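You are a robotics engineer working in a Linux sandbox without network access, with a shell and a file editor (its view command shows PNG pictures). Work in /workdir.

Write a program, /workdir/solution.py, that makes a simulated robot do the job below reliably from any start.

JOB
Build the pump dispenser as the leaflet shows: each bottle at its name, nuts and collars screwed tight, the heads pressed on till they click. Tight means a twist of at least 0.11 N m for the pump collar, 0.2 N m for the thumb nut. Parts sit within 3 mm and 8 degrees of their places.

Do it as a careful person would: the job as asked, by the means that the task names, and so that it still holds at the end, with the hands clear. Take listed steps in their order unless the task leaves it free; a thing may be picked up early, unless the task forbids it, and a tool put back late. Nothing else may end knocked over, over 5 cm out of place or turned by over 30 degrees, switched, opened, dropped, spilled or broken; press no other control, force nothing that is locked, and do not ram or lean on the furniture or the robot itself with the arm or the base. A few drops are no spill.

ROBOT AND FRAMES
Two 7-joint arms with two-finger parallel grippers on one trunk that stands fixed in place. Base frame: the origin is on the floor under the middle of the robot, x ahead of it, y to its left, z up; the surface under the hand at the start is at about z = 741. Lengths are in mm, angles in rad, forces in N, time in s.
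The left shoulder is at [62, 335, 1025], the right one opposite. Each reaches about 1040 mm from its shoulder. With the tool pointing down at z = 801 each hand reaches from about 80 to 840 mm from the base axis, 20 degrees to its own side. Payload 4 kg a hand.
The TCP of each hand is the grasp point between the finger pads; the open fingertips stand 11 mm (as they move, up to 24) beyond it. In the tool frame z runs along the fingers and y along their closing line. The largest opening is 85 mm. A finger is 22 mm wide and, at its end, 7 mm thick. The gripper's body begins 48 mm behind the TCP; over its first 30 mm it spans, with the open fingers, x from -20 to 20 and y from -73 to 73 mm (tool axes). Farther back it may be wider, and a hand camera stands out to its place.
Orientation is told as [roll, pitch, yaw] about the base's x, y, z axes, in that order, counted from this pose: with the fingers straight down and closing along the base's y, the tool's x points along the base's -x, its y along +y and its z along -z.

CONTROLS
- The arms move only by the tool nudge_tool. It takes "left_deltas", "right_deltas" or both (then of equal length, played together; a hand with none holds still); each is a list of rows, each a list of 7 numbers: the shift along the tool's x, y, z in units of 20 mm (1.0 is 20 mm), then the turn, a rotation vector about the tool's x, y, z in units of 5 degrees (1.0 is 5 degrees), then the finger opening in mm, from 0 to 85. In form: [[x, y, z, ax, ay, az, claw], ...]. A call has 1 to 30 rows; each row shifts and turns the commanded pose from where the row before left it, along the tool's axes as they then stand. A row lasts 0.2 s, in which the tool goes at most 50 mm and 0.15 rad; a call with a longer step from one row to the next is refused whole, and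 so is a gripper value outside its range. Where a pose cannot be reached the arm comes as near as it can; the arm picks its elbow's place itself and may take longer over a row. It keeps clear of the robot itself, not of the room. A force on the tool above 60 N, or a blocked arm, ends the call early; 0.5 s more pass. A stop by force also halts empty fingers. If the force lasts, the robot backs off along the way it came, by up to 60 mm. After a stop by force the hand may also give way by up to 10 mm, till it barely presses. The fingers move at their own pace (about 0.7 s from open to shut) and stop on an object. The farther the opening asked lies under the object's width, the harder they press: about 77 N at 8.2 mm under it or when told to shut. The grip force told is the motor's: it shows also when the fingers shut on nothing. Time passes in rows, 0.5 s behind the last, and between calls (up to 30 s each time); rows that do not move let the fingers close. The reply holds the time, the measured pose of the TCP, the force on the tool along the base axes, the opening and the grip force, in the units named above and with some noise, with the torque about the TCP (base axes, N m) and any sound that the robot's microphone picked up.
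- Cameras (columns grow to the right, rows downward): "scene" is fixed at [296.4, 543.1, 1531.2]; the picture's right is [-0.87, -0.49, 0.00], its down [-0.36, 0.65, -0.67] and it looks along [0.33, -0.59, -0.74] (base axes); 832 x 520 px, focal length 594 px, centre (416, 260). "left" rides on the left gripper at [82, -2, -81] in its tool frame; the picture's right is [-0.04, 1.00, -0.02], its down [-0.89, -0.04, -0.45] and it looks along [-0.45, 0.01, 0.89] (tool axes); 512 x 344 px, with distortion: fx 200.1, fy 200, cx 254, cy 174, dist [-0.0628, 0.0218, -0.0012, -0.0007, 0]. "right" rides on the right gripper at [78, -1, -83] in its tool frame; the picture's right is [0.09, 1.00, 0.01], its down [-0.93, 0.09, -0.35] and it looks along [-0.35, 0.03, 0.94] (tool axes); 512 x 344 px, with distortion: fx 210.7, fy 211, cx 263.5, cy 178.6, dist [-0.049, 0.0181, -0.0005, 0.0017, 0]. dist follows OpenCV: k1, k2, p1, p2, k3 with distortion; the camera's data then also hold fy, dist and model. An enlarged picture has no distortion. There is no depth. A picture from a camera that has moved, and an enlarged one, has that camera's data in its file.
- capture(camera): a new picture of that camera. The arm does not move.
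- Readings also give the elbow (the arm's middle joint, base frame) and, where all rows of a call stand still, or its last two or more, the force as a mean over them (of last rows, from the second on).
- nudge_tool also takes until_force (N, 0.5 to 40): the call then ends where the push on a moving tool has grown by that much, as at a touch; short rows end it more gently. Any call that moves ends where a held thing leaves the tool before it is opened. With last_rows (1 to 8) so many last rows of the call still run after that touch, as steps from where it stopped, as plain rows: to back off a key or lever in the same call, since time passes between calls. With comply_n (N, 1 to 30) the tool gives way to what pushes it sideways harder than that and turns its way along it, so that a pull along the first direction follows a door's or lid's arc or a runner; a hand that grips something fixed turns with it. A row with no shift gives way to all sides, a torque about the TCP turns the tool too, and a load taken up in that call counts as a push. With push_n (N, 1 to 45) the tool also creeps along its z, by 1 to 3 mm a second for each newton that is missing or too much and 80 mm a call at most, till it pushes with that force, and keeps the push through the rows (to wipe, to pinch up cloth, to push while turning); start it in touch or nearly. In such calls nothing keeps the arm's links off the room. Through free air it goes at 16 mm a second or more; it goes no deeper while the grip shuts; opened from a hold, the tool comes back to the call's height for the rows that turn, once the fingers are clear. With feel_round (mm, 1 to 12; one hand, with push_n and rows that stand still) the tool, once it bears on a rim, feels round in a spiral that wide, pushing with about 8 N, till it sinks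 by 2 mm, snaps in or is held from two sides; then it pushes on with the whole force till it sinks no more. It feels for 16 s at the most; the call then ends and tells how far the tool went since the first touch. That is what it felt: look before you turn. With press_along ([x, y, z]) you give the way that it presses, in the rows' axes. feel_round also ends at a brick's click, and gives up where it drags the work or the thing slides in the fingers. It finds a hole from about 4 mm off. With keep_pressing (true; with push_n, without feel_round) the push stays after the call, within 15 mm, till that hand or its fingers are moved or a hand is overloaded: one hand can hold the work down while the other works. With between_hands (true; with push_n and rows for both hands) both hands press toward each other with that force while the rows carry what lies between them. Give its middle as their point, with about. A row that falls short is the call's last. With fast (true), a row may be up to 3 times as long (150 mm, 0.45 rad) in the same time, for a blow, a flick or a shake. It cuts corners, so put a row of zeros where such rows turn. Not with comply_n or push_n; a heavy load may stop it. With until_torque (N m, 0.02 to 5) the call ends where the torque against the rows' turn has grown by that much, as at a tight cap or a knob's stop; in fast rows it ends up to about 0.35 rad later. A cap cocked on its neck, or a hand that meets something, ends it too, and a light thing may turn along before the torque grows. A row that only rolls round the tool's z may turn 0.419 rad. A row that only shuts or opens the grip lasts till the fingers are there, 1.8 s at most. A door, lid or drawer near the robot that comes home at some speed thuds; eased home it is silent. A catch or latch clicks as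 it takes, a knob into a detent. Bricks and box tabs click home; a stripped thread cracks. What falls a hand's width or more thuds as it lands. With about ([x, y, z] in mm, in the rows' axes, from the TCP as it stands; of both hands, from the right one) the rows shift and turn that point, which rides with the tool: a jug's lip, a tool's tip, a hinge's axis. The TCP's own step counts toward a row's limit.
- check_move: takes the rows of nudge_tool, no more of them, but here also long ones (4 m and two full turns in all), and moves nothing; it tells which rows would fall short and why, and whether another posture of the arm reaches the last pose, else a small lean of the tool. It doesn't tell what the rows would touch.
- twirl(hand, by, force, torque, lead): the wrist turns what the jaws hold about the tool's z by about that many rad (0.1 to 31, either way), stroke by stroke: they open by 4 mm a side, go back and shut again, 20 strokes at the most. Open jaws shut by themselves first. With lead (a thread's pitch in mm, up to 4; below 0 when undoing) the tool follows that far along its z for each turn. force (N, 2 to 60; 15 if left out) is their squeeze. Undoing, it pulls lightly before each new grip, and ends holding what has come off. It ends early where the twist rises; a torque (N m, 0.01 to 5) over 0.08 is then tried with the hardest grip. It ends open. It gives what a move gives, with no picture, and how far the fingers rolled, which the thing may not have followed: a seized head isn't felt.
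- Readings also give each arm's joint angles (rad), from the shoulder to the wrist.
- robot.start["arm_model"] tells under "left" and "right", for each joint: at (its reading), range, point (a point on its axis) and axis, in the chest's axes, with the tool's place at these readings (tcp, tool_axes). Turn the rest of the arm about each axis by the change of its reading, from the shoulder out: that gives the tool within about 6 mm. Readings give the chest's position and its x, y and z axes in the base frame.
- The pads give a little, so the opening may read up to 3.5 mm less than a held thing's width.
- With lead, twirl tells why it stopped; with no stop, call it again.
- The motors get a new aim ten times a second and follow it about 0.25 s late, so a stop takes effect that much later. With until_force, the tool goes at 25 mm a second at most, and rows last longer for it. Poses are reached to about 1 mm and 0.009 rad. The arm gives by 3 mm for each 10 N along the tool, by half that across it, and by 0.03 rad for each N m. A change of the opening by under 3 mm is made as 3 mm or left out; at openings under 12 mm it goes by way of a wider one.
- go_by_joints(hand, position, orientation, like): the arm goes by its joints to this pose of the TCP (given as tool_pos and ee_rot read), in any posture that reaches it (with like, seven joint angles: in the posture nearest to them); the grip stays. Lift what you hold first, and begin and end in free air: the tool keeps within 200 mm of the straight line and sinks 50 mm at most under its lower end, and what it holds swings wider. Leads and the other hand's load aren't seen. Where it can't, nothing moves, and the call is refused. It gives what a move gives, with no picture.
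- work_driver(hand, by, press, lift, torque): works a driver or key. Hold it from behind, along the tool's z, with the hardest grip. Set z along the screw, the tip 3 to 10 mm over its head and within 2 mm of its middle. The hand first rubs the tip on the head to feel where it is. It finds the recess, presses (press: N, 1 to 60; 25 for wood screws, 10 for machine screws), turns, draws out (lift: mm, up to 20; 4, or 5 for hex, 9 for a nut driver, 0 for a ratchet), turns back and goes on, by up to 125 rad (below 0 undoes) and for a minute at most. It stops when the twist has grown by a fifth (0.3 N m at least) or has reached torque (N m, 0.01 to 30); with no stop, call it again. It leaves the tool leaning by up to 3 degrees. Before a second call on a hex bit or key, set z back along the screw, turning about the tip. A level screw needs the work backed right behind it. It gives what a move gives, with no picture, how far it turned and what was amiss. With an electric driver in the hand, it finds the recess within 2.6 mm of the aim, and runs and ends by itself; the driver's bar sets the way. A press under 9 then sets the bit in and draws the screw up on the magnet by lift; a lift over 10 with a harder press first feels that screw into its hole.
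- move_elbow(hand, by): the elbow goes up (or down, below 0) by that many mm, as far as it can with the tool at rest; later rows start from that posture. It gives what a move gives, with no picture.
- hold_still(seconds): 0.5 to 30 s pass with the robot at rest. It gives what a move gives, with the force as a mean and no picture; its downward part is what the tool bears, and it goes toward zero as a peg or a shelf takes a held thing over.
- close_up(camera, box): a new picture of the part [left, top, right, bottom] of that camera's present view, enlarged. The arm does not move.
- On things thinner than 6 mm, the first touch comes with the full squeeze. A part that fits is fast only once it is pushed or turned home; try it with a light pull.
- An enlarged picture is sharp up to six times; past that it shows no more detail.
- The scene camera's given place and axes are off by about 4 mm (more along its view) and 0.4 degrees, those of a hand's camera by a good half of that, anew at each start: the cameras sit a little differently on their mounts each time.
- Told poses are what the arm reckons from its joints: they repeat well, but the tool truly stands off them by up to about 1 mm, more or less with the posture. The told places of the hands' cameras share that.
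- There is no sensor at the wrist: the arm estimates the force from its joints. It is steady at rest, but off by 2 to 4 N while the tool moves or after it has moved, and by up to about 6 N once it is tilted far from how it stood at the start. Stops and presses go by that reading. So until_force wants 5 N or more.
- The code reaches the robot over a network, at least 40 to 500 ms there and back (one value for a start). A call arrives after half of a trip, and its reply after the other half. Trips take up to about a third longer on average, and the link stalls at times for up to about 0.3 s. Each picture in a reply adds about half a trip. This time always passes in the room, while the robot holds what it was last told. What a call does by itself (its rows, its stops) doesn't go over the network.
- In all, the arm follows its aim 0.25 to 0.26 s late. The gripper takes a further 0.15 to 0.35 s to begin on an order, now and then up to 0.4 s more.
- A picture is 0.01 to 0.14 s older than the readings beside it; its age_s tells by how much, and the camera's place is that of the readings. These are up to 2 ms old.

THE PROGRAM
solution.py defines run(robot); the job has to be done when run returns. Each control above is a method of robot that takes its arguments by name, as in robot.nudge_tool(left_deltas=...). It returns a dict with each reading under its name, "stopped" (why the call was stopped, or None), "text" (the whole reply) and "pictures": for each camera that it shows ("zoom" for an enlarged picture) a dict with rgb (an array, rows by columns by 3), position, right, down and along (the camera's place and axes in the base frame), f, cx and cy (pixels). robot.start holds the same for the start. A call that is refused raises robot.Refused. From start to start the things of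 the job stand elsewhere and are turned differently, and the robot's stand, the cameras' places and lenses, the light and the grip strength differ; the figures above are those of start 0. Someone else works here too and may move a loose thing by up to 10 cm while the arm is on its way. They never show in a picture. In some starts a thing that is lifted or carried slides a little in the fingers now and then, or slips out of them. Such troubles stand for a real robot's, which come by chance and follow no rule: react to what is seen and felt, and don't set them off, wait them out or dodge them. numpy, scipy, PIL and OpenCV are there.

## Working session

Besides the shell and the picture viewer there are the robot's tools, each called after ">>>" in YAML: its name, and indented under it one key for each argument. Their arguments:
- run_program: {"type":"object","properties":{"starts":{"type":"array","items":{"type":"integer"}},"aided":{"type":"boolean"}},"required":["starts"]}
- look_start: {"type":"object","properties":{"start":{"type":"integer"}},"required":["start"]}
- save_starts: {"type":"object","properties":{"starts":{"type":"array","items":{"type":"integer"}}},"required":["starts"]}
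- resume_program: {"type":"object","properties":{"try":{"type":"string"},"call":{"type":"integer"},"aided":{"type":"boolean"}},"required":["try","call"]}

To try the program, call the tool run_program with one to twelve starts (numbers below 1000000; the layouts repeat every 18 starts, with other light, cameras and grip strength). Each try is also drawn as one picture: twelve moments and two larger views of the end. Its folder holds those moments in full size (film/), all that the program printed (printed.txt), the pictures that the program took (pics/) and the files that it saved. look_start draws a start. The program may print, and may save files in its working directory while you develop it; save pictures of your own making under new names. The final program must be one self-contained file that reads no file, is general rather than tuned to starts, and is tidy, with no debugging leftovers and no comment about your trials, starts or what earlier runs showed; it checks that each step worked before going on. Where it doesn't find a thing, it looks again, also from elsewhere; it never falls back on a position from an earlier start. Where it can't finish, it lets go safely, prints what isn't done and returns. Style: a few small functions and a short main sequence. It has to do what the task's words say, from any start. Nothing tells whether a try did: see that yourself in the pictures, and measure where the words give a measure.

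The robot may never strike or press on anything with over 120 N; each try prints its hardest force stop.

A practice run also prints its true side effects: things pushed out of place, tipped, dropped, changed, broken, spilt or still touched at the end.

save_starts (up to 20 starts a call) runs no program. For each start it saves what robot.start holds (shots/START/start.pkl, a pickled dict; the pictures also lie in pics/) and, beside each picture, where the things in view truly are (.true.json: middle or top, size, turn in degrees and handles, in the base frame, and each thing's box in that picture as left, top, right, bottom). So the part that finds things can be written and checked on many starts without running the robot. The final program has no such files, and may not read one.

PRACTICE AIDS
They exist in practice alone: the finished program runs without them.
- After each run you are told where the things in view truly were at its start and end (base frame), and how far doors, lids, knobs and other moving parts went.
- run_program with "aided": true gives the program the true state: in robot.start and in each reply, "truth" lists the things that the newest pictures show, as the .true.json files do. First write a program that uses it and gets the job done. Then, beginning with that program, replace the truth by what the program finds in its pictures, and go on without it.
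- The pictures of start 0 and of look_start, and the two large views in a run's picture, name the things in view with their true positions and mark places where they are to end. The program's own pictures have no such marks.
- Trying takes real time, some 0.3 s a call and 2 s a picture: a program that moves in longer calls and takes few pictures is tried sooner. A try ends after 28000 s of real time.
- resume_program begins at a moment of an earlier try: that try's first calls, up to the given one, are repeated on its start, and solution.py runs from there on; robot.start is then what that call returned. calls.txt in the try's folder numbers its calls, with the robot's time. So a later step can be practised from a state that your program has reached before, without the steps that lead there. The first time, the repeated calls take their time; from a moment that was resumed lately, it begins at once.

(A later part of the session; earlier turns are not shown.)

```bash
cd /workdir && cat src/f_arm.py
```

```text
# ---------------------------------------------------------------- the arms

UPPER_ARM, FOREARM, WRIST, REACH = 420.8, 314.3, 309.5, 729


def glide(start, goal, step, winding=0):
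    """The poses, one for each row, on the straight way to a goal, with `winding` more turns about the tool's z."""
    change = inverse(start) @ goal
    swing = np.cross((0, 0, 1), change[:3, 2])
    swing = unit(swing) * np.arctan2(length(swing), change[2, 2])
    twist = turn_of(frame(turn=-swing) @ change)[2] + 2 * np.pi * winding
    rows = int(np.ceil(max(1, length(change[:3, 3]) / step, np.hypot(length(swing), twist) / 0.14)))
    return [start @ frame(change[:3, 3] * t, swing * t) @ frame(turn=(0, 0, twist * t))
            for t in np.arange(1, rows + 1) / rows]


class Arm:
    """One arm with its gripper and camera. `load` is the thing that it holds, posed in the tool frame."""

    def __init__(self, robot, side):
        self.robot, self.side, self.sign = robot, side, 1 if side == "left" else -1
        self.shoulder = np.array([60, 330 * self.sign, 1025])
        self.home = hand_pose((400, 480 * self.sign, 1030), 0)
        self.claw, self.load, self.clicked, self.mount_error, self.surveys = 85, None, False, np.eye(4), 0
        self.read(robot.start)
        self.lens = robot.start["pictures"][side]
        self.mount = inverse(self.pose) @ View(self.lens, self).told

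    def read(self, reply):
        self.pose = frame(reply[self.side + "_tool_pos"],
                          Rotation.from_euler("xyz", reply[self.side + "_ee_rot"]).as_rotvec()) @ np.diag([-1, 1, -1, 1])
        self.width, self.push = reply[self.side + "_gripper_width"], reply[self.side + "_force"][2]
        self.clicked = "snap" in reply["text"] or self.clicked
        self.twist, self.joints = reply[self.side + "_moment"][2], reply[self.side + "_joint angles"]
        return reply

    @property
    def held(self):
        return self.load.posed(self.pose @ self.load.pose)

    @property
    def grips(self):
        return self.load is not None and -4.5 < self.width - width_of(self.load) < 3

    @property
    def contorted(self):
        """Whether the elbow has swung aside or the wrist has bent over, unlike what `posture` reckons with."""
        return abs(self.joints[2]) > 0.9 or abs(self.joints[4]) > 2.1 or self.joints[5] < 0.2

    def above(self, pose):
        return self.pose[2, 3] - pose[2, 3]

    def posture(self, poses):
        """For tool poses, with the elbow up: the wrist's distance from the shoulder, its bend, inward bend and roll."""
        wrist = poses[..., :3, 3] - WRIST * poses[..., :3, 2] - self.shoulder
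        reach, way = length(wrist), unit(wrist)
        up = unit((0, 0, 1) - way * way[..., 2:])
        angle = np.arccos(np.clip((FOREARM ** 2 + reach ** 2 - UPPER_ARM ** 2) / (2 * FOREARM * reach), -1, 1))[..., None]
        forearm, inward = way * np.cos(angle) - up * np.sin(angle), -way * np.sin(angle) - up * np.cos(angle)
        x, y, z = np.einsum("...i,...ij->j...", forearm, poses[..., :3, :3])
        return reach, np.arccos(np.clip(z, -1, 1)), (inward * poses[..., :3, 2]).sum(-1), -np.arctan2(y, x)

    def strain(self, poses):
        """How awkward tool poses are: 0 if easy, infinite if out of reach."""
        reach, bend, inward, roll = self.posture(poses)
        excesses = ((reach - 690) / 40, (0.6 - bend) / 0.3, (0.2 - inward) / 0.25, abs(roll) / 2.5)
        return np.where((reach > REACH) | (reach < 280) | (bend > 1.97), np.inf, (np.maximum(excesses, 0) ** 2).sum(0))

    def within_reach(self, pose):
        """The pose, drawn in on its level as far as is needed to reach it."""
        inward = unit((self.shoulder - pose[:3, 3]) * (1, 1, 0))
        tries = np.repeat([pose], 50, 0)
        tries[:, :3, 3] += np.outer(np.arange(50) * 5, inward)
        return tries[np.isfinite(self.strain(tries)).argmax()]

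    def winding(self, goal):
        """The whole turns to add on the way to a goal so that the wrist keeps off its stops."""
        poses = np.array([self.pose] + glide(self.pose, goal, 40))
        rolls = np.unwrap([self.sign * self.joints[6], *self.posture(poses)[3]])
        return -int(np.sign(rolls[-1])) if abs(rolls[-1]) > max(np.pi, abs(rolls[1]) + 0.2) else 0

    def play(self, poses, wait=0, **stops):
        """Goes through the poses and rests for `wait` rows. Gives the last reply."""
        steps = [inverse(a) @ b for a, b in zip([self.pose] + poses, poses)] + [np.eye(4)] * wait
        rows = [np.r_[step[:3, 3] / 20, np.degrees(turn_of(step)) / 5, self.claw].tolist() for step in steps]
        for first in range(0, len(rows), 30):
            reply = self.read(self.robot.nudge_tool(**{self.side + "_deltas": rows[first:first + 30]}, **stops))
            if self.load and not self.grips:
                raise Trouble(f"the {self.load.kind} is no longer held")
            if reply["stopped"]:
                if not stops:
                    raise Trouble(reply["stopped"])
                break
        return reply

    def move(self, goal, step=20, wait=0, **stops):
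        return self.play(glide(self.pose, goal, step, self.winding(goal)), wait, **stops)

    def nudge(self, down=0.0, turn=0.0):
        """Shifts and turns the arm's aim, also where the tool cannot follow."""
        return self.move(raised(self.pose, -down) @ frame(turn=(0, 0, turn)), 4, wait=1)

    def settle(self, goal):
        """Takes up what the joints' friction has left of the way to a goal."""
        for _ in range(2):
            if length(goal[:3, 3] - self.pose[:3, 3]) > 0.5 or length(turn_of(inverse(goal) @ self.pose)) > 0.006:
                self.move(goal, 10, wait=2)
        self.check_at(goal, 4)

    def check_at(self, goal, within):
        if length(goal[:3, 3] - self.pose[:3, 3]) > within:
            raise Trouble(f"the {self.side} hand does not get to where it should")

    def unfold(self):
        """Takes the hand home and brings the arm into the posture that `posture` reckons with."""
        self.move(self.home, 35)
        self.read(self.robot.go_by_joints(hand=self.side, position=self.home[:3, 3].tolist(),
                                          orientation=[0, 0, np.pi], like=[0, 0.3, 0, 1.7, 0, 1.25, 0]))

    def feel_to(self, goal, force=6):
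        """Goes gently towards a goal. Tells whether it touched something."""
        self.clicked = False
        return bool(self.move(goal, 4, until_force=force)["stopped"])

    def feel_round(self):
        """Feels round on a rim for the hole, and goes down into it."""
        self.play([], wait=2, push_n=10, feel_round=5, press_along=(-self.pose[2, :3]).tolist())

    def bear_down(self, force):
        """Presses harder step by step, up to a force or a click."""
        for _ in range(10):
            if self.push < force and not self.clicked:
                self.nudge(down=4)

    def press_home(self):
        """Presses the load down ever harder, turning it to and fro so that it does not jam. Tells whether it clicked."""
        for force in (14, 22, 30, 38):
            self.bear_down(force)
            if not self.clicked:
                at, turns = self.held.at, (0.05, 0.05, 0, -0.05, -0.05, 0) * 3
                self.play([upright(at, turn) @ shifted(self.pose, -at) for turn in turns], wait=1)
        self.ease_off()
        return self.clicked

    def ease_off(self):
        for _ in range(15):
            if self.push > 8:
                self.nudge(down=-max(self.push / 4, 3))

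    def open(self, opening):
        self.claw, self.load = opening, None
        self.play([], wait=1)

    def shut(self):
        self.claw = 0
        self.play([], wait=1)

    def twirl(self, **how):
        reply = self.read(self.robot.twirl(hand=self.side, **how))
        self.claw = min(self.width, 85)
        return reply

    def look(self, spot=None, field=None, at_load=False):
        """The whole view of the camera, or an enlarged one that is `field` mm high round a spot."""
        if spot is None:
            picture = self.robot.capture(camera=self.side)["pictures"][self.side]
        else:
            picture = self.robot.close_up(camera=self.side, box=self.box_round(spot, field))["pictures"]["zoom"]
        view = View(picture, self)
        for low, high in hand_boxes(min(self.width, 85))[:5]:
            margin = np.sign(high - low) * 2.5
            view.hide(apply(self.pose, list(itertools.product(*zip(low - margin * (1, 0.4, 1), high + margin)))))
        if self.load and not at_load:
            view.hide_thing(self.held)
        return view

    def box_round(self, spot, field):
        local = apply(inverse(self.pose @ self.mount), spot)
        flat, size = local[:2] / local[2], np.array(np.shape(self.lens["rgb"])[1::-1])
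        flat *= 1 + self.lens["dist"][0] * (flat @ flat) + self.lens["dist"][1] * (flat @ flat) ** 2
        half = size / 2 * np.clip(field * self.lens["f"] / local[2] / size[1], 1 / 6, 0.8)
        middle = np.clip(flat * self.lens["f"] + (self.lens["cx"], self.lens["cy"]), half, size - half)
        return [int(value) for value in np.r_[middle - half, middle + half]]
```

```bash
cd /workdir && cat src/b_shapes.py
```

```text
# ---------------------------------------------------------------- shapes

Prism = namedtuple("Prism", "x y half_x half_y corner low high")
# solids take up room; rims are level outlines, the plainest first; rods show contours
Shape = namedtuple("Shape", "solids rims rods")
Rod = namedtuple("Rod", "radius start end")


def disc(radius, low, high=None, x=0):
    return Prism(x, 0, radius, radius, radius, low, low if high is None else high)


def block(half_x, half_y, low, high=None, x=0, y=0, corner=0):
    return Prism(x, y, half_x, half_y, corner, low, low if high is None else high)


def post(radius, low, high, x=0, y=0):
    return Rod(radius, (x, y, low), (x, y, high))


POCKETS, POSTS = (-60, 0, 60), (-116, 116)
TAGS = [block(18.1, 5, 14, x=x, y=-34.2) for x in POCKETS]
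COLUMNS = [(*piece, x) for x in POSTS for piece in ((6.5, 14, 108.5), (3, 108.5, 128.3))]
CRADLE = [block(5.5, 28.4, 0, 13, x=x) for x in (-88.7, 88.7)] + [block(83, 8.4, 0, 4.2)]
SHAPES = {
    "stand": Shape([block(135, 42.5, 0, 13), block(88.6, 24.6, 13, 28)] + [disc(*column) for column in COLUMNS],
                   TAGS + [block(135, 42.5, 13, corner=1)]
                   + [block(*size, x=x) for x in POCKETS for size in ((28.6, 24.6, 30), (23.6, 19.6, 28))]
                   + [disc(radius, z, x=x) for x in POSTS for radius, z in ((6.5, 108.5), (2, 129.3))],
                   [post(*column) for column in COLUMNS]),
    "bottle": Shape([block(23, 19, 0, 93, corner=2.5), disc(11.7, 93, 119.2)],
                    [disc(8.7, 119.2), disc(11.7, 119.5)] + [block(22.7, 18.7, z, corner=2.5) for z in (93, 1)],
                    [post(2.5, 2, 91, x, y) for x in (-20.5, 20.5) for y in (-16.5, 16.5)] + [post(11.8, 95, 119)]),
    "bar": Shape([block(132, 19, 0, 8)],
                 [block(132, 19, z) for z in (8, 0)] + [disc(13, 8, x=x) for x in POCKETS]
                 + [disc(3.7, 8, x=x) for x in POSTS], []),
    "nut": Shape([disc(13.5, 4, 13.7), disc(7.8, 0, 4)],
                 [disc(13.1, 14), disc(3.75, 14), disc(13.4, 4), disc(7.8, 0), disc(4.2, 0)],
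                 [post(13.5, 4, 13.5), post(7.8, 0, 4)]),
    "pump": Shape([disc(2.3, 0, 69), disc(8, 69, 96), disc(11.5, 96, 98.4), disc(6, 98, 118), disc(3.5, 118, 124.2)],
                  [disc(11.5, 98.4), disc(6, 118), disc(3.3, 124.4), disc(2.3, 0)],
                  [post(6, 99, 117.5), post(3.5, 118.5, 124), post(8, 69, 96), post(2.3, 0, 63)]),
    "collar": Shape([disc(16.5, 0, 20.6)], [disc(16.45, 20.6), disc(7.25, 21), disc(16.5, 0), disc(13, 0)],
                    [post(16.5, 0, 20)]),
    "head": Shape([disc(11.4, 0, 14), disc(9.5, 14, 16), block(0.2, 12.5, 6, 13, y=-23), block(2.6, 9, 14, y=-20)],
                  [disc(9.5, 16), disc(11.4, 14), disc(11.4, 8.7), disc(11.4, 0), disc(5.4, 0)],
                  [Rod(2.4, (0, -11.5, 11.5), (0, -30, 11.5)), Rod(2.4, (0, -30, 11.5), (0, -34.5, 7.5)),
                   post(11.4, 0, 14)]),
    "cradle": Shape([piece._replace(half_x=piece.half_x + 3, half_y=piece.half_y + 2) for piece in CRADLE],
                    [piece._replace(low=piece.high) for piece in CRADLE], []),
    "rack": Shape([block(80, 19.5, 100, 109), block(80, 32, 0, 6)] + [block(5, 19.5, 6, 100, x=x) for x in (-75, 75)],
                  [], []),
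    "leaflet": Shape([block(200, 150, -200, 0, y=150)], [], []),
    "twirl": Shape([disc(35, 0, 45), disc(76, 45, 100), disc(112, 95, 500)], [], []),
}
SHAPES["filled stand"] = SHAPES["stand"]._replace(
    rims=SHAPES["stand"].rims + [disc(radius, 133.3, x=x) for x in POCKETS for radius in (8.7, 11.7)])
SHAPES["pump top"] = SHAPES["pump"]._replace(rims=SHAPES["pump"].rims[:3], rods=SHAPES["pump"].rods[:2])
SHAPES["head top"] = SHAPES["head"]._replace(rims=SHAPES["head"].rims[:2], rods=SHAPES["head"].rods[:2])
SHAPES["nozzle"] = SHAPES["head top"]._replace(rims=[])


@lru_cache(maxsize=None)
def outline(prism, spacing):
    """Points along a prism's lower outline, and the outward normals there."""
    points, normals = [], []
    core = np.array([prism.half_x, prism.half_y, 0]) - [prism.corner, prism.corner, 0]
    for quarter in range(4):
        out, along = np.round(upright((0, 0, 0), quarter * np.pi / 2)[:3, :2].T)
        count = int(np.ceil(abs(core @ along) / spacing))
        for t in (np.arange(count) * 2 + 1) / max(count, 1) - 1:
            points.append(core * (out + t * along))
            normals.append(out)
        count = int(np.ceil(np.sqrt(prism.corner) * 5 / spacing))
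        for angle in (np.arange(count) + 0.5) / max(count, 1) * np.pi / 2:
            points.append(core * (out + along))
            normals.append(out * np.cos(angle) + along * np.sin(angle))
    normals = np.array(normals)
    return points + normals * prism.corner + [prism.x, prism.y, prism.low], normals


def contour(rod, eye, side):
    """Points along one side of a rod as it is seen from `eye`, and the rod's direction at each."""
    axis, sight = np.subtract(rod.end, rod.start), eye - rod.start
    count, way = int(length(axis) / 2.5) + 1, unit(axis)
    across = np.cross(way, sight)
    near = min(rod.radius / (length(across) + 1e-9), 1)
    offset = rod.radius * (near * np.cross(unit(across), way) + side * np.sqrt(1 - near ** 2) * unit(across))
    count *= near < 1
    return rod.start + offset + np.outer((np.arange(count) + 0.5) / count, axis), np.tile(way, (count, 1))


@lru_cache(maxsize=None)
def skin(kind):
    """Points all round a shape."""
    return np.vstack([outline(solid, 3.0)[0] + (0, 0, z) for solid in SHAPES[kind].solids
                      for z in np.linspace(0, solid.high - solid.low, int(solid.high - solid.low) // 12 + 2)])


def distance_to(prisms, points):
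    """Signed distance from points to the nearest of some prisms."""
    nearest = np.full(points.shape[:-1], np.inf)
    for p in prisms:
        x = abs(points[..., 0] - p.x) - p.half_x + p.corner
        y = abs(points[..., 1] - p.y) - p.half_y + p.corner
        z = abs(points[..., 2] - (p.low + p.high) / 2) - (p.high - p.low) / 2
        across = np.where((x > 0) & (y > 0), np.hypot(x, y), np.maximum(x, y)) - p.corner
        nearest = np.minimum(nearest, np.where((across > 0) & (z > 0), np.hypot(across, z), np.maximum(across, z)))
    return nearest


class Thing(namedtuple("Thing", "kind pose scale")):
    """A shape at a pose. All parts of one kit share their scale."""

    @property
    def at(self):
        return self.pose[:3, 3]

    @property
    def yaw(self):
        return heading(self.pose[:, 0])

    @property
    def middle(self):
        return self.point((0, 0, skin(self.kind)[:, 2].max() / 2))

    @property
    def face(self):
        return self.point((0, 0, SHAPES[self.kind].rims[0].low)) if self.stands else self.middle

    @property
    def surface(self):
        return self.point(skin(self.kind))

    @property
    def bottom(self):
        return self.surface[:, 2].min()

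    @property
    def span(self):
        return np.ptp(self.surface[:, :2], axis=0).max()

    @property
    def lean(self):
        return np.arccos(np.clip(self.pose[2, 2], -1, 1))

    @property
    def stands(self):
        return self.lean < 0.5

    def posed(self, pose):
        return self._replace(pose=pose)

    def turned(self, yaw):
        return self.posed(upright(self.middle, yaw) @ shifted(self.pose, -self.middle))

    def point(self, local):
        return apply(self.pose, np.multiply(local, self.scale))

    def distance(self, points):
        local = (points - self.at) @ self.pose[:3, :3] / self.scale
        return distance_to(SHAPES[self.kind].solids, local) * self.scale

    def gap(self, points, limit=30.0):
        """For each row of points the distance of the nearest, or `limit` if that is less."""
        local = (points - self.at) @ self.pose[:3, :3] / self.scale
        near = ((local > skin(self.kind).min(0) - limit) & (local < skin(self.kind).max(0) + limit)).all(-1)
        gaps = np.full(near.shape, float(limit))
        gaps[near] = distance_to(SHAPES[self.kind].solids, local[near]) * self.scale
        return gaps.min(-1, initial=limit)

    def edges(self, eye, others=()):
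        """Points on the edges that can be seen from `eye` and the edges' directions, in the shape's frame."""
        shape, eye_here = SHAPES[self.kind], apply(inverse(self.pose), eye) / self.scale
        lines = [(points, np.cross((0, 0, 1), normals)) for rim in shape.rims for points, normals in [outline(rim, 2.0)]]
        lines += [contour(rod, eye_here, side) for rod in shape.rods for side in (1, -1)]
        points, ways = map(np.vstack, zip(*lines))
        spots = self.point(points)
        sight = spots[:, None] + unit(eye - spots)[:, None] * (np.arange(1, 24)[:, None] ** 1.6 * 0.8)
        seen = self.distance(sight).min(1) > -0.3
        for other in others:
            seen &= other.gap(sight[:, 1:], 1) > 0.5
        return points[seen], ways[seen]


def fingertip(opening):
    """How far the fingertips stand beyond the TCP."""
    return np.sqrt(57.15 ** 2 - (opening / 2 - 6) ** 2) - 33


def hand_boxes(opening):
    """The hand as boxes in the tool frame, by two opposite corners. Its camera sees the first five."""
    tip, gap = fingertip(opening), opening / 2
    finger = [((-11, gap, tip - 42), (11, gap + 8, tip)), ((-15, gap - 2, tip - 72), (15, gap + 30, tip - 40))]
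    body = [((-20, -73, -100), (20, 73, -48)), ((-42, -44, -340), (42, 44, -92)), ((-58, -21, -120), (-30, 21, -78)),
            ((64, -24, -118), (108, 24, -74)), ((40, -46, -170), (76, 46, -135))]
    return np.array(finger + [np.multiply(box, (1, -1, 1)) for box in finger] + body)


SHAPES["hand"] = Shape([block(*abs(b - a)[:2] / 2, a[2], b[2], *(a + b)[:2] / 2) for a, b in hand_boxes(0)], [], [])


@lru_cache(maxsize=None)
def hand_points(opening):
    """Points all round the hand in the tool frame, with a margin that grows away from the fingertips."""
    points = []
    for box in hand_boxes(opening):
        spacing, margin = (np.interp(box[1, 2], (-90, -20, 0), values) for values in ((18, 11, 5), (6, 1, 0)))
        low, high = box.min(0) - margin, box.max(0) + margin
        grid = np.array(list(itertools.product(*(np.linspace(a, b, int((b - a) / spacing) + 2)
                                                 for a, b in zip(low, high)))))
        points.append(grid[((grid == low) | (grid == high)).any(1)])
    return np.vstack(points)


# ---------------------------------------------------------------- the kit

# places, seat: where the part ends on the stand; stroke: how far above that it rests before it is screwed or
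# pressed; entry: how far above that it is free; width: where the fingers hold it; floor, ceiling: how far they may
# reach from its top and from its bottom; turns: the yaws, in degrees, that it may end with; base: the part that it
# goes onto; rests: lean and spin, in degrees, of the ways in which it can lie on the table
Part = namedtuple("Part", "places seat stroke entry width floor ceiling turns base rests")
ANY = tuple(range(0, 360, 15))
PARTS = {
    "bottle": Part(POCKETS, 14, 0, 16, 23.6, 98, 132, (0, 180), None, ((0, 0), (90, 0), (90, 90))),
    "bar": Part((0,), 108.5, 0, 25.5, 38, 0.5, 7.5, (0, 180), None, ((0, 0),)),
    "nut": Part(POSTS, 116.5, 6.3, 6.5, 27, 2, 12.5, ANY, None, ((0, 0), (90, 0), (180, 0))),
    "pump": Part(POCKETS, 37, 0, 97, 12, 101.5, 132, ANY, "bottle", ((84.7, 0),)),
    "collar": Part(POCKETS, 117.5, 10.2, 34.3, 33, 6, 18, ANY, "pump", ((0, 0), (90, 0), (180, 0))),
    "head": Part(POCKETS, 152.6, 6.6, 3, 22.8, 2, 14.5, (0,), "collar", ((0, 0), (85, 15), (85, 165), (180, 0))),
}
STEPS = [(f"{kind} {number}", kind, place) for kind, part in PARTS.items() for number, place in enumerate(part.places, 1)]
# the nozzle of a lying head bars the grips that would stand it up fully; from these rests it tips the rest of the way
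NEARLY_UPRIGHT = {"head": ((20, 30), (20, 150))}
PITCHES = {"nut": 1.0, "collar": 3.0}
# N m, for each grip on a thread: always more than it needs, with a margin that shrinks in case the pads slip
TWISTS = (0.35, 0.35, 0.3, 0.3, 0.27, 0.25)


def width_of(thing):
    return round(PARTS[thing.kind].width * thing.scale)


def grip_on(thing, side, tilt, shallow=0.0):
    """The tool's pose in the frame of a part that it holds."""
    part, corner = PARTS[thing.kind], 11 * abs(np.sin(tilt))
    height = part.floor * thing.scale + corner if np.cos(tilt) > -0.1 else part.ceiling * thing.scale - corner
    tip = apply(upright((0, 0, 0), side), (6 * np.sin(tilt), 0, height))
    return hand_pose(tip, side, tilt) @ frame((0, 0, -fingertip(width_of(thing)) - shallow))


@lru_cache(maxsize=None)
def all_grips(kind, scale):
    """The grips on a part in which nothing else of it is in the fingers' way, and how shallow they are."""
    thing = Thing(kind, np.eye(4), scale)
    ways = np.array(list(itertools.product(np.radians(ANY), np.radians(np.arange(-180, 180, 7.5)), (0, 2, 4))))
    ways = ways[(ways[:, 2] < 4) | (abs(np.cos(ways[:, 1])) > 0.75)]
    grips = np.array([grip_on(thing, *way) for way in ways])
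    x, y, z = ((thing.surface - grips[:, None, :3, 3]) @ grips[:, :3, :3]).T
    free = ~((abs(x) < 12.5) & (abs(y) > width_of(thing) / 2 + 0.5) & (z < fingertip(width_of(thing)))).any(0)
    return grips[free], ways[free, 2]


def at_rest(thing, rest, spot, yaw=0.0):
    """The thing as it lies with a lean and a spin, its middle over a spot and its top towards `yaw`."""
    lean, spin = np.radians(rest)
    thing = thing.posed(upright((0, 0, 0), yaw) @ frame(turn=(0, lean, 0)) @ upright((0, 0, 0), spin))
    return thing.posed(shifted(thing.pose, spot - np.r_[thing.middle[:2], thing.bottom]))
```

```bash
cd /workdir && cat dev/hooks.py dev/build.sh dev/ed.py dev/sum.sh; cat /tmp/k1.py; cat dev/holds.py; cat src/d_fit.py
```

```text
# ================= dev hooks =================
import pickle, time, os, traceback, sys
np.set_printoptions(precision=1, suppress=True, linewidth=200)
_D = dict(n=0, t=0.0, log=None, pic=0, truth=[], dir='.', bench=None, draw=True)
def LOG(*a):
    if 'nud' in _D: LOG('   nudges', *_D.pop('nud'))
    print('%4d %6.1f' % (_D['n'], _D['t']), *a, file=_D['log'], flush=True)
_print = print
MAX_TROUBLES = 4
def print(*a, **k):
    _print(*a, **k)
    if 'file' not in k and _D['log'] and _D['log'] is not sys.stdout: LOG('PRINT', *a)
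    if 'file' not in k and str(a[0]).startswith('Trouble'):
        _D['troubles'] = _D.get('troubles', 0) + 1
        if _D['troubles'] >= MAX_TROUBLES: raise EndOfTape('too many troubles')
class EndOfTape(BaseException): pass
def read_tape(path):
    out = []
    with open(path, 'rb') as f:
        while True:
            try: out.append(pickle.load(f))
            except Exception: return out
class Proxy:
    def __init__(s, robot, tape=None, upto=0):
        s._r, s._tape, s._upto = robot, tape, upto
        s.Refused = robot.Refused if robot else type('Refused', (Exception,), {})
        s.start = tape[0][2] if tape else robot.start
        s._f = open('tape.pkl', 'wb') if robot else None
        s._save('start', {}, s.start)
    def _save(s, name, kw, r):
        if s._f: pickle.dump((name, kw, r if isinstance(r, str) else dict(r)), s._f); s._f.flush()
    def __getattr__(s, name):
        def call(**kw):
            _D['n'] += 1
            if s._tape and _D['n'] <= s._upto:
                if _D['n'] >= len(s._tape): raise EndOfTape('end')
                nm, _, r = s._tape[_D['n']]
                if nm != name: raise EndOfTape('diverged at %d: %s vs %s' % (_D['n'], nm, name))
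            elif s._r is None: raise EndOfTape('upto')
            else:
                try: r = getattr(s._r, name)(**kw)
                except s.Refused as e: r = str(e)
            s._save(name, kw, r)
            if isinstance(r, str): LOG('REFUSED', name, r); raise s.Refused(r)
            _D['t'] = r.get('time_s', _D['t'])
            if r.get('truth') and r.get('pictures'): _D['truth'] = r['truth']; _jumps(r['truth'])
            if 'feel_round' in kw: LOG('   round', [l for l in r['text'].split('\n') if 'touch' in l or 'fe' in l[:30]])
            extra = [l[:110] for l in r['text'].split('\n') if 'heard' in l or 'reach' in l or 'short' in l]
            if name == 'twirl': LOG('   twirl', kw['torque'], 'rolled', r.get('fingers rolled'), 'z', r[kw['hand'] + '_tool_pos'][2], (r['stopped'] or '')[-50:], extra or '')
            elif extra or (r.get('stopped') and 'until_force' not in kw): LOG('   !', name, r.get('stopped'), extra)
            return r
        return call
def _jumps(T):
    known = _D.setdefault('known', []); b = _D['bench']
    hands = [a.held.middle for a in b.arms if a.load] if b else []
    for t in T:
        c = np.array(t['centre'])
        if any(length(c - h) < 25 for h in hands): continue
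        if not any(k['name'] == t['name'] and length(c - k['centre']) < 12 and abs(k['tilt'] - t['tilt']) < 10 for k in known):
            known.append(t)
            if sum(k['name'] == t['name'] for k in known) > {'dip': 3, 'pum': 3, 'thu': 2}.get(t['name'][:3], 1) and not (b and any(length(x.middle - c) < 16 and abs(np.degrees(x.lean) - t['tilt']) < 10 for x in b.things.values())):
                LOG('TRUTH', t['name'], t['centre'], 'yaw', t['yaw'], 'tilt', t['tilt'])
def _desc(x):
    if isinstance(x, Thing): return '%s@%s y%.1f l%.1f' % (x.kind, x.at if x.stands else x.middle, np.degrees(x.yaw if abs(x.pose[2, 2]) > .9 else heading(x.pose[:, 2])), np.degrees(x.lean))
    if isinstance(x, Plan): return '%s side%d tilt%d' % (x.arm.side, round(np.degrees(wrapped(heading(x.grip[:, 1]) + np.pi / 2))), round(np.degrees(np.arctan2(x.grip[2, 0], -x.grip[2, 2]))))
    if isinstance(x, Arm): return x.side
    if type(x) is tuple and len(x) == 2: return '%s %.2f' % (_desc(x[0]), x[1])
    if isinstance(x, (str, int, float, bool, np.bool_)): return str(x)
    return ''
def _trace(name, result=False):
    f = globals()[name]
    def g(*a, **k):
        if a and isinstance(a[0], Bench): _D['bench'] = a[0]
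        LOG(name.upper(), *filter(None, map(_desc, a)))
        r = f(*a, **k)
        if result: LOG('  ->', _desc(r))
        return r
    globals()[name] = g
def _overlay(view, things, others, label):
    if not _D['draw']: return
    im = (255 * (view.rgb / 255.) ** .75).astype('u1')[:, :, ::-1].copy()
    im[(view.open == 0) & (np.indices(view.open.shape).sum(0) % 6 == 0)] = (255, 0, 255)
    for t, col in zip(things, ((0, 0, 255), (0, 255, 0))):
        p, w = shown_edges(view, t, others)
        for u in view.project(t.point(p)): cv2.circle(im, tuple(int(v) for v in np.round(u)), 1, col, -1)
    cv2.putText(im, '%d %s' % (_D['n'], label), (4, 16), 0, .55, (255, 255, 0), 2)
    os.makedirs(_D['dir'] + '/dbg', exist_ok=True)
    cv2.imwrite(_D['dir'] + '/dbg/%04d_%s.jpg' % (_D['n'], label.split()[0] + '_' + things[0].kind), im)
_fit = fit
def fit(thing, views, freedom, reach=3.0, others=(), axes=None):
    r = _fit(thing, views, freedom, reach, others, axes)
    if axes is not None and len(views) == 1:
        if freedom[0] > 1: thing = _D['held']
        if freedom[0] == 1: thing = thing.posed(axes)
        _D['held'] = thing
        d = inverse(axes) @ r[0].pose @ inverse(thing.pose) @ axes
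        LOG('   hand', thing.kind, 'shift', d[:3, 3], 'turn', np.degrees(turn_of(d)), 'share %.2f' % r[1])
        for t in _D['truth'] if freedom[0] >= 1 else []:
            if length(np.array(t['centre']) - thing.middle) < 30 and {'pump': 'dip'}.get(thing.kind, thing.kind) in t['name']:
                LOG('      true in tool', apply(inverse(axes), t['centre']), 'yaw %d' % np.degrees(wrapped(np.radians(t['yaw']) - heading(axes[:, 0]))), 'tilt', t['tilt'])
        _overlay(views[0], [thing, r[0]], others, '%s %.2f' % ('slid' if freedom[0] > 1 else 'hand', r[1]))
    return r
_recognise = recognise
def recognise(guess, views, spread, swing, others=(), level=False):
    r = _recognise(guess, views, spread, swing, others, level)
    if len(views) == 1:
        LOG('   see', _desc(r[0]), 'moved', r[0].at - guess.at, '%.1f' % np.degrees(wrapped(r[0].yaw - guess.yaw)), 'share %.2f' % r[1])
        _overlay(views[0], [guess, r[0]], others, 'see %.2f' % r[1])
    return r
_find = find
def find(sample, *a, **k):
    r = _find(sample, *a, **k); 
    if len(a) < 4 or k: LOG('   find', *['%s %.2f |' % (_desc(t), s) for t, s in sorted(r, key=lambda p: -p[1])[:4 if a[1] > 5 else 1]])
    return r
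_suspects = suspects
def suspects(*a):
    t0 = time.time(); r = _suspects(*a); LOG('   suspects %.0fs' % (time.time() - t0), *['%s %.2f |' % (_desc(t), s) for t, s in r[:3]]); return r
_feel = Arm.feel_to
def _feel_to(s, goal, *a, **k):
    r = _feel(s, goal, *a, **k); LOG('   feel', r, 'off', s.pose[:3, 3] - goal[:3, 3], 'push', s.push); return r
Arm.feel_to = _feel_to
_unfold = Arm.unfold
def _unfold2(s): LOG('   ! UNFOLD', s.side, s.joints); _unfold(s)
Arm.unfold = _unfold2
_shut = Arm.shut
def _shut2(s): _shut(s); LOG('   shut', s.width, 'at', s.pose[:3, 3], 'roll %.1f' % s.joints[6])
Arm.shut = _shut2
_nudge = Arm.nudge
def _nudge2(s, down=0., turn=0.):
    r = _nudge(s, down, turn); _D.setdefault('nud', []).append('%.2f' % s.twist if turn else '[%+d z%.1f F%.0f%s]' % (down, s.pose[2, 3], s.push, ' SNAP' * ('snap' in r['text'])))
    return r
Arm.nudge = _nudge2
for _n in 'take_stock survey pick_up set_down draw_stand_near insert screw_down fit_part withdraw park steady_stand track_down rake_out aim_nozzle'.split():
    if _n in globals(): _trace(_n)
for _n in 'tighten'.split():
    if _n in globals(): _trace(_n, True)
_look = Arm.look
def _look2(s, *a, **k):
    v = _look(s, *a, **k); b = _D['bench']
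    with open(_D['dir'] + '/looks.pkl', 'ab') as f:
        pickle.dump(dict(n=_D['n'], side=s.side, err=s.mount_error, pose=s.pose, width=s.width, load=s.load and tuple(s.load), args=a, kw=k,
                         things={n: tuple(t) for n, t in b.things.items()}, missing=set(b.missing), seats=dict(b.seats), table=b.table, truth=_D['truth']), f)
    return v
Arm.look = _look2
_run = run
def run(robot):
    _D['log'] = open('log.txt', 'w'); t0 = time.time()
    tape = read_tape('/workdir/runs/%s/tape.pkl' % RESUME[0]) if RESUME else None
    try: _run(Proxy(robot, tape, RESUME[1] if RESUME else 0))
    except EndOfTape as e: LOG('CUT', e); _print('cut:', e)
    except BaseException: LOG(traceback.format_exc()); _print(traceback.format_exc()[-600:])
    LOG('END real %.0f' % (time.time() - t0))
def replay(folder, upto=10 ** 9, log=None, draw=False):
    _D.update(log=log or open(os.devnull, 'w'), dir='/tmp', n=0, draw=draw)
    try: _run(Proxy(None, read_tape('/workdir/runs/%s/tape.pkl' % folder), upto))
    except EndOfTape as e: _print('tape:', e)
    return _D['bench']
RESUME = None
#!/bin/bash
# build.sh final | dev [extra python line]
cd /workdir; cat src/*.py > solution.py
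if [ "$1" != final ]; then cat dev/hooks.py >> solution.py; shift; for l in "$@"; do if [ -f "$l" ]; then cat "$l"; else echo "$l"; fi >> solution.py; done; fi
python3 -c "import ast;ast.parse(open('solution.py').read())" && wc -l solution.py
def sub(f,a,b):
    import glob
    f=glob.glob('/workdir/src/%s_*.py'%f)[0] if len(f)==1 else f
    s=open(f).read(); assert s.count(a)==1,(f,a,s.count(a)); open(f,'w').write(s.replace(a,b))
def cut(f,a,b,new):
    import glob
    f=glob.glob('/workdir/src/%s_*.py'%f)[0] if len(f)==1 else f
    s=open(f).read(); i=s.index(a); j=s.index(b,i+1) if b else len(s); open(f,'w').write(s[:i]+new+s[j:])
#!/bin/bash
# sum.sh folder [from-call] [to-call]
awk -v a=${2:-0} -v b=${3:-99999} '$1+0>=a && $1+0<=b || $1+0==0' /workdir/runs/$1/log.txt | grep -E "DROP|TRUTH|Trouble|DONE|GAVE|suspects|PICK|SET_|END|Error|RAKE|REFUSED| ! " | grep -v "on purpose" | sed -E 's/  */ /g; s/^ ?([0-9]+) [0-9.]+/\1/; s/([0-9]{2})\.[0-9]/\1/g; s/(refill|dip tube) //; s/(\|[^|]*)\|.*/\1/' | cut -c1-150
exec(open('/workdir/dev/holds.py').read())
R=[]; _b=best_of
def best_of(p):
    global LAST; LAST=list(p); return _b(LAST)
t0=time.time()
for h in H:
    held=Thing(*h['held'])
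    if held.kind!='bottle': continue
    v=mk(h['view']); pads=h['pose']@frame((0,0,10)); used=after_sliding(held,v,pads); new=after_swinging(held,v,pads)
    T=[t for t in h['truth'] if 'bottle' in t['name'] and length(held.middle-t['centre'])<30]
    st=Thing(*h['things']['stand']); D=np.r_[((new.at-used.at)@st.pose[:3,:3])[:2],np.degrees(wrapped(new.yaw-used.yaw))]
    ty=[(np.degrees(t.yaw)-T[0]['yaw']+90)%180-90 for t in (used,new)] if T else [np.nan]*2
    R.append((h['off'][2]>10,'%s %4d %s tilt %2.0f new-used %s lean %.1f (true %s) yawerr %.1f>%.1f dz %.1f'%(h['d'][:3]+h['d'][9:],h['n'],'R' if h['retry'] else '',np.degrees(np.arcsin(h['pose'][2,0])),D.round(1),np.degrees(new.lean),T[0]['tilt'] if T else '?',*ty,(_b(LAST)[0].at-held.at)[2])+' '+' '.join('%.2f'%s for _,s in LAST),D,ty,np.degrees(new.lean)))
print((time.time()-t0)/len(R))
ok=[r for r in R if not r[0]]; print(len(ok),'sd',np.std([r[2] for r in ok],0),'yaw err',np.sqrt(np.nanmean(np.square([r[3] for r in ok]),0)))
for f,t,D,ty,l in sorted(R,key=lambda r:(r[0],r[1])):
    if f or length(D*(1,1,.5))>.7 or l>1.3: print('FAIL' if f else 'ok  ',t)
exec(open('/workdir/dev/lib.py').read())
def mk(p):
    v=View.__new__(View); v.pose=v.told=p['pose']; v.f,v.middle=p['f'],p['middle']; v.rgb=cv2.imdecode(p['rgb'],1)
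    v.open=np.unpackbits(p['open'])[:np.prod(p['shape'])].reshape(p['shape']); v.telling=np.ones_like(v.open)
    v.tone=cv2.GaussianBlur(np.sqrt(v.rgb.astype(np.float32)+4),(0,0),.7); return v
H=pickle.load(open('/tmp/holds.pkl','rb'))
# ---------------------------------------------------------------- fitting shapes to edges

def edge_normals(view, thing, points, ways):
    """Pixels of edge points, the edges' normals in the picture, and the size of a pixel there."""
    spots = thing.point(points)
    pixels = view.project(spots)
    along = unit(view.project(thing.point(points + 0.1 * ways)) - pixels)
    return pixels, along[:, ::-1] * (1, -1), abs((spots - view.eye) @ view.pose[:3, 2]) / view.f


def match_edges(view, thing, points, ways, reach):
    """The edge points that have an edge of the picture within `reach` mm: points, pixels, normals, tolerances."""
    pixels, normals, grain = edge_normals(view, thing, points, ways)
    span = min(max(reach / np.median(grain), 1.5), 40)
    steps = np.arange(-span - 1, span + 1.1, 0.5)
    line = pixels[:, None] + steps[:, None] * normals[:, None]
    slopes = [sample(view.tone, line + 0.75 * way[:, None]) - sample(view.tone, line - 0.75 * way[:, None])
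              for way in (normals, normals[:, ::-1] * (1, -1))]
    across, along = length(slopes[0]), length(slopes[1])
    before, here, after = across[:, :-2], across[:, 1:-1], across[:, 2:]
    peak = (here > before) & (here >= after) & (here > 0.25) & (here > 2 * along[:, 1:-1])
    merit = (peak & view.tells(line[:, 1:-1])) * here / (here + 1) * np.exp(-1.5 * (steps[1:-1] / span) ** 2)
    rows = np.flatnonzero(merit.max(1) > 0)
    best = merit[rows].argmax(1)
    a, b, c = before[rows, best], here[rows, best], after[rows, best]
    found = pixels[rows] + normals[rows] * (steps[best + 1] + 0.25 * (a - c) / (a - 2 * b + c))[:, None]
    return points[rows], found, normals[rows], np.hypot(0.3, reach / 6 / grain[rows])


def edge_misfit(view, thing, matches):
    points, found, normals, tolerance = matches
    return ((view.project(thing.point(points)) - found) * normals).sum(1) / tolerance


def improve(misfit, x, trust):
    """A few robust Gauss-Newton steps on unknowns that are expected to be about 1 in size."""
    miss = misfit(x)
    slope = np.transpose([(misfit(x + step) - miss) / 0.01 for step in np.eye(len(x)) * 0.01])
    change = np.zeros(len(x))
    for _ in range(4):
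        weighted = slope.T * trust / (1 + (miss + slope @ change) ** 2 / 2)
        change = -np.linalg.solve(weighted @ slope + np.eye(len(x)), weighted @ miss + x)
    return x + change


def shown_edges(view, thing, others):
    points, ways = thing.edges(view.eye, others)
    shown = view.shows(view.project(thing.point(points))) if len(points) else []
    return points[shown], ways[shown]


def fit(thing, views, freedom, reach=3.0, others=(), axes=None):
    """Moves a thing onto the edges in the views. Gives it and the share of its edges that were found.

    `freedom` tells how far it may be off: in mm along and in degrees about the `axes`, and in percent of its size.
    """
    axes = upright(thing.middle) if axes is None else axes
    freedom = np.diag(freedom)[:, np.flatnonzero(freedom)]

    def varied(x):
        shift, turn, growth = np.split(freedom @ x, (3, 6))
        pose = axes @ frame(shift, np.radians(turn)) @ inverse(axes) @ thing.pose
        return Thing(thing.kind, pose, thing.scale * (1 + growth[0] / 100))

    def misfit(x):
        moved = varied(x)
        return np.concatenate([edge_misfit(view, moved, match) for view, match in matches])

    x = np.zeros(freedom.shape[1])
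    for reaches in np.geomspace(reach, 0.7, 6).reshape(2, 3):
        edges = [(view, *shown_edges(view, varied(x), others)) for view in views]
        edges = [edge for edge in edges if len(edge[1]) > 12]
        for reach in reaches:
            matches = [(view, match_edges(view, varied(x), points, ways, reach)) for view, points, ways in edges]
            if sum(len(match[0]) for _, match in matches) < 10:
                return thing, 0.0
            x = improve(misfit, x, 0.2)
    return varied(x), (abs(misfit(x)) < 2.5).sum() / sum(len(edge[1]) for edge in edges)
```

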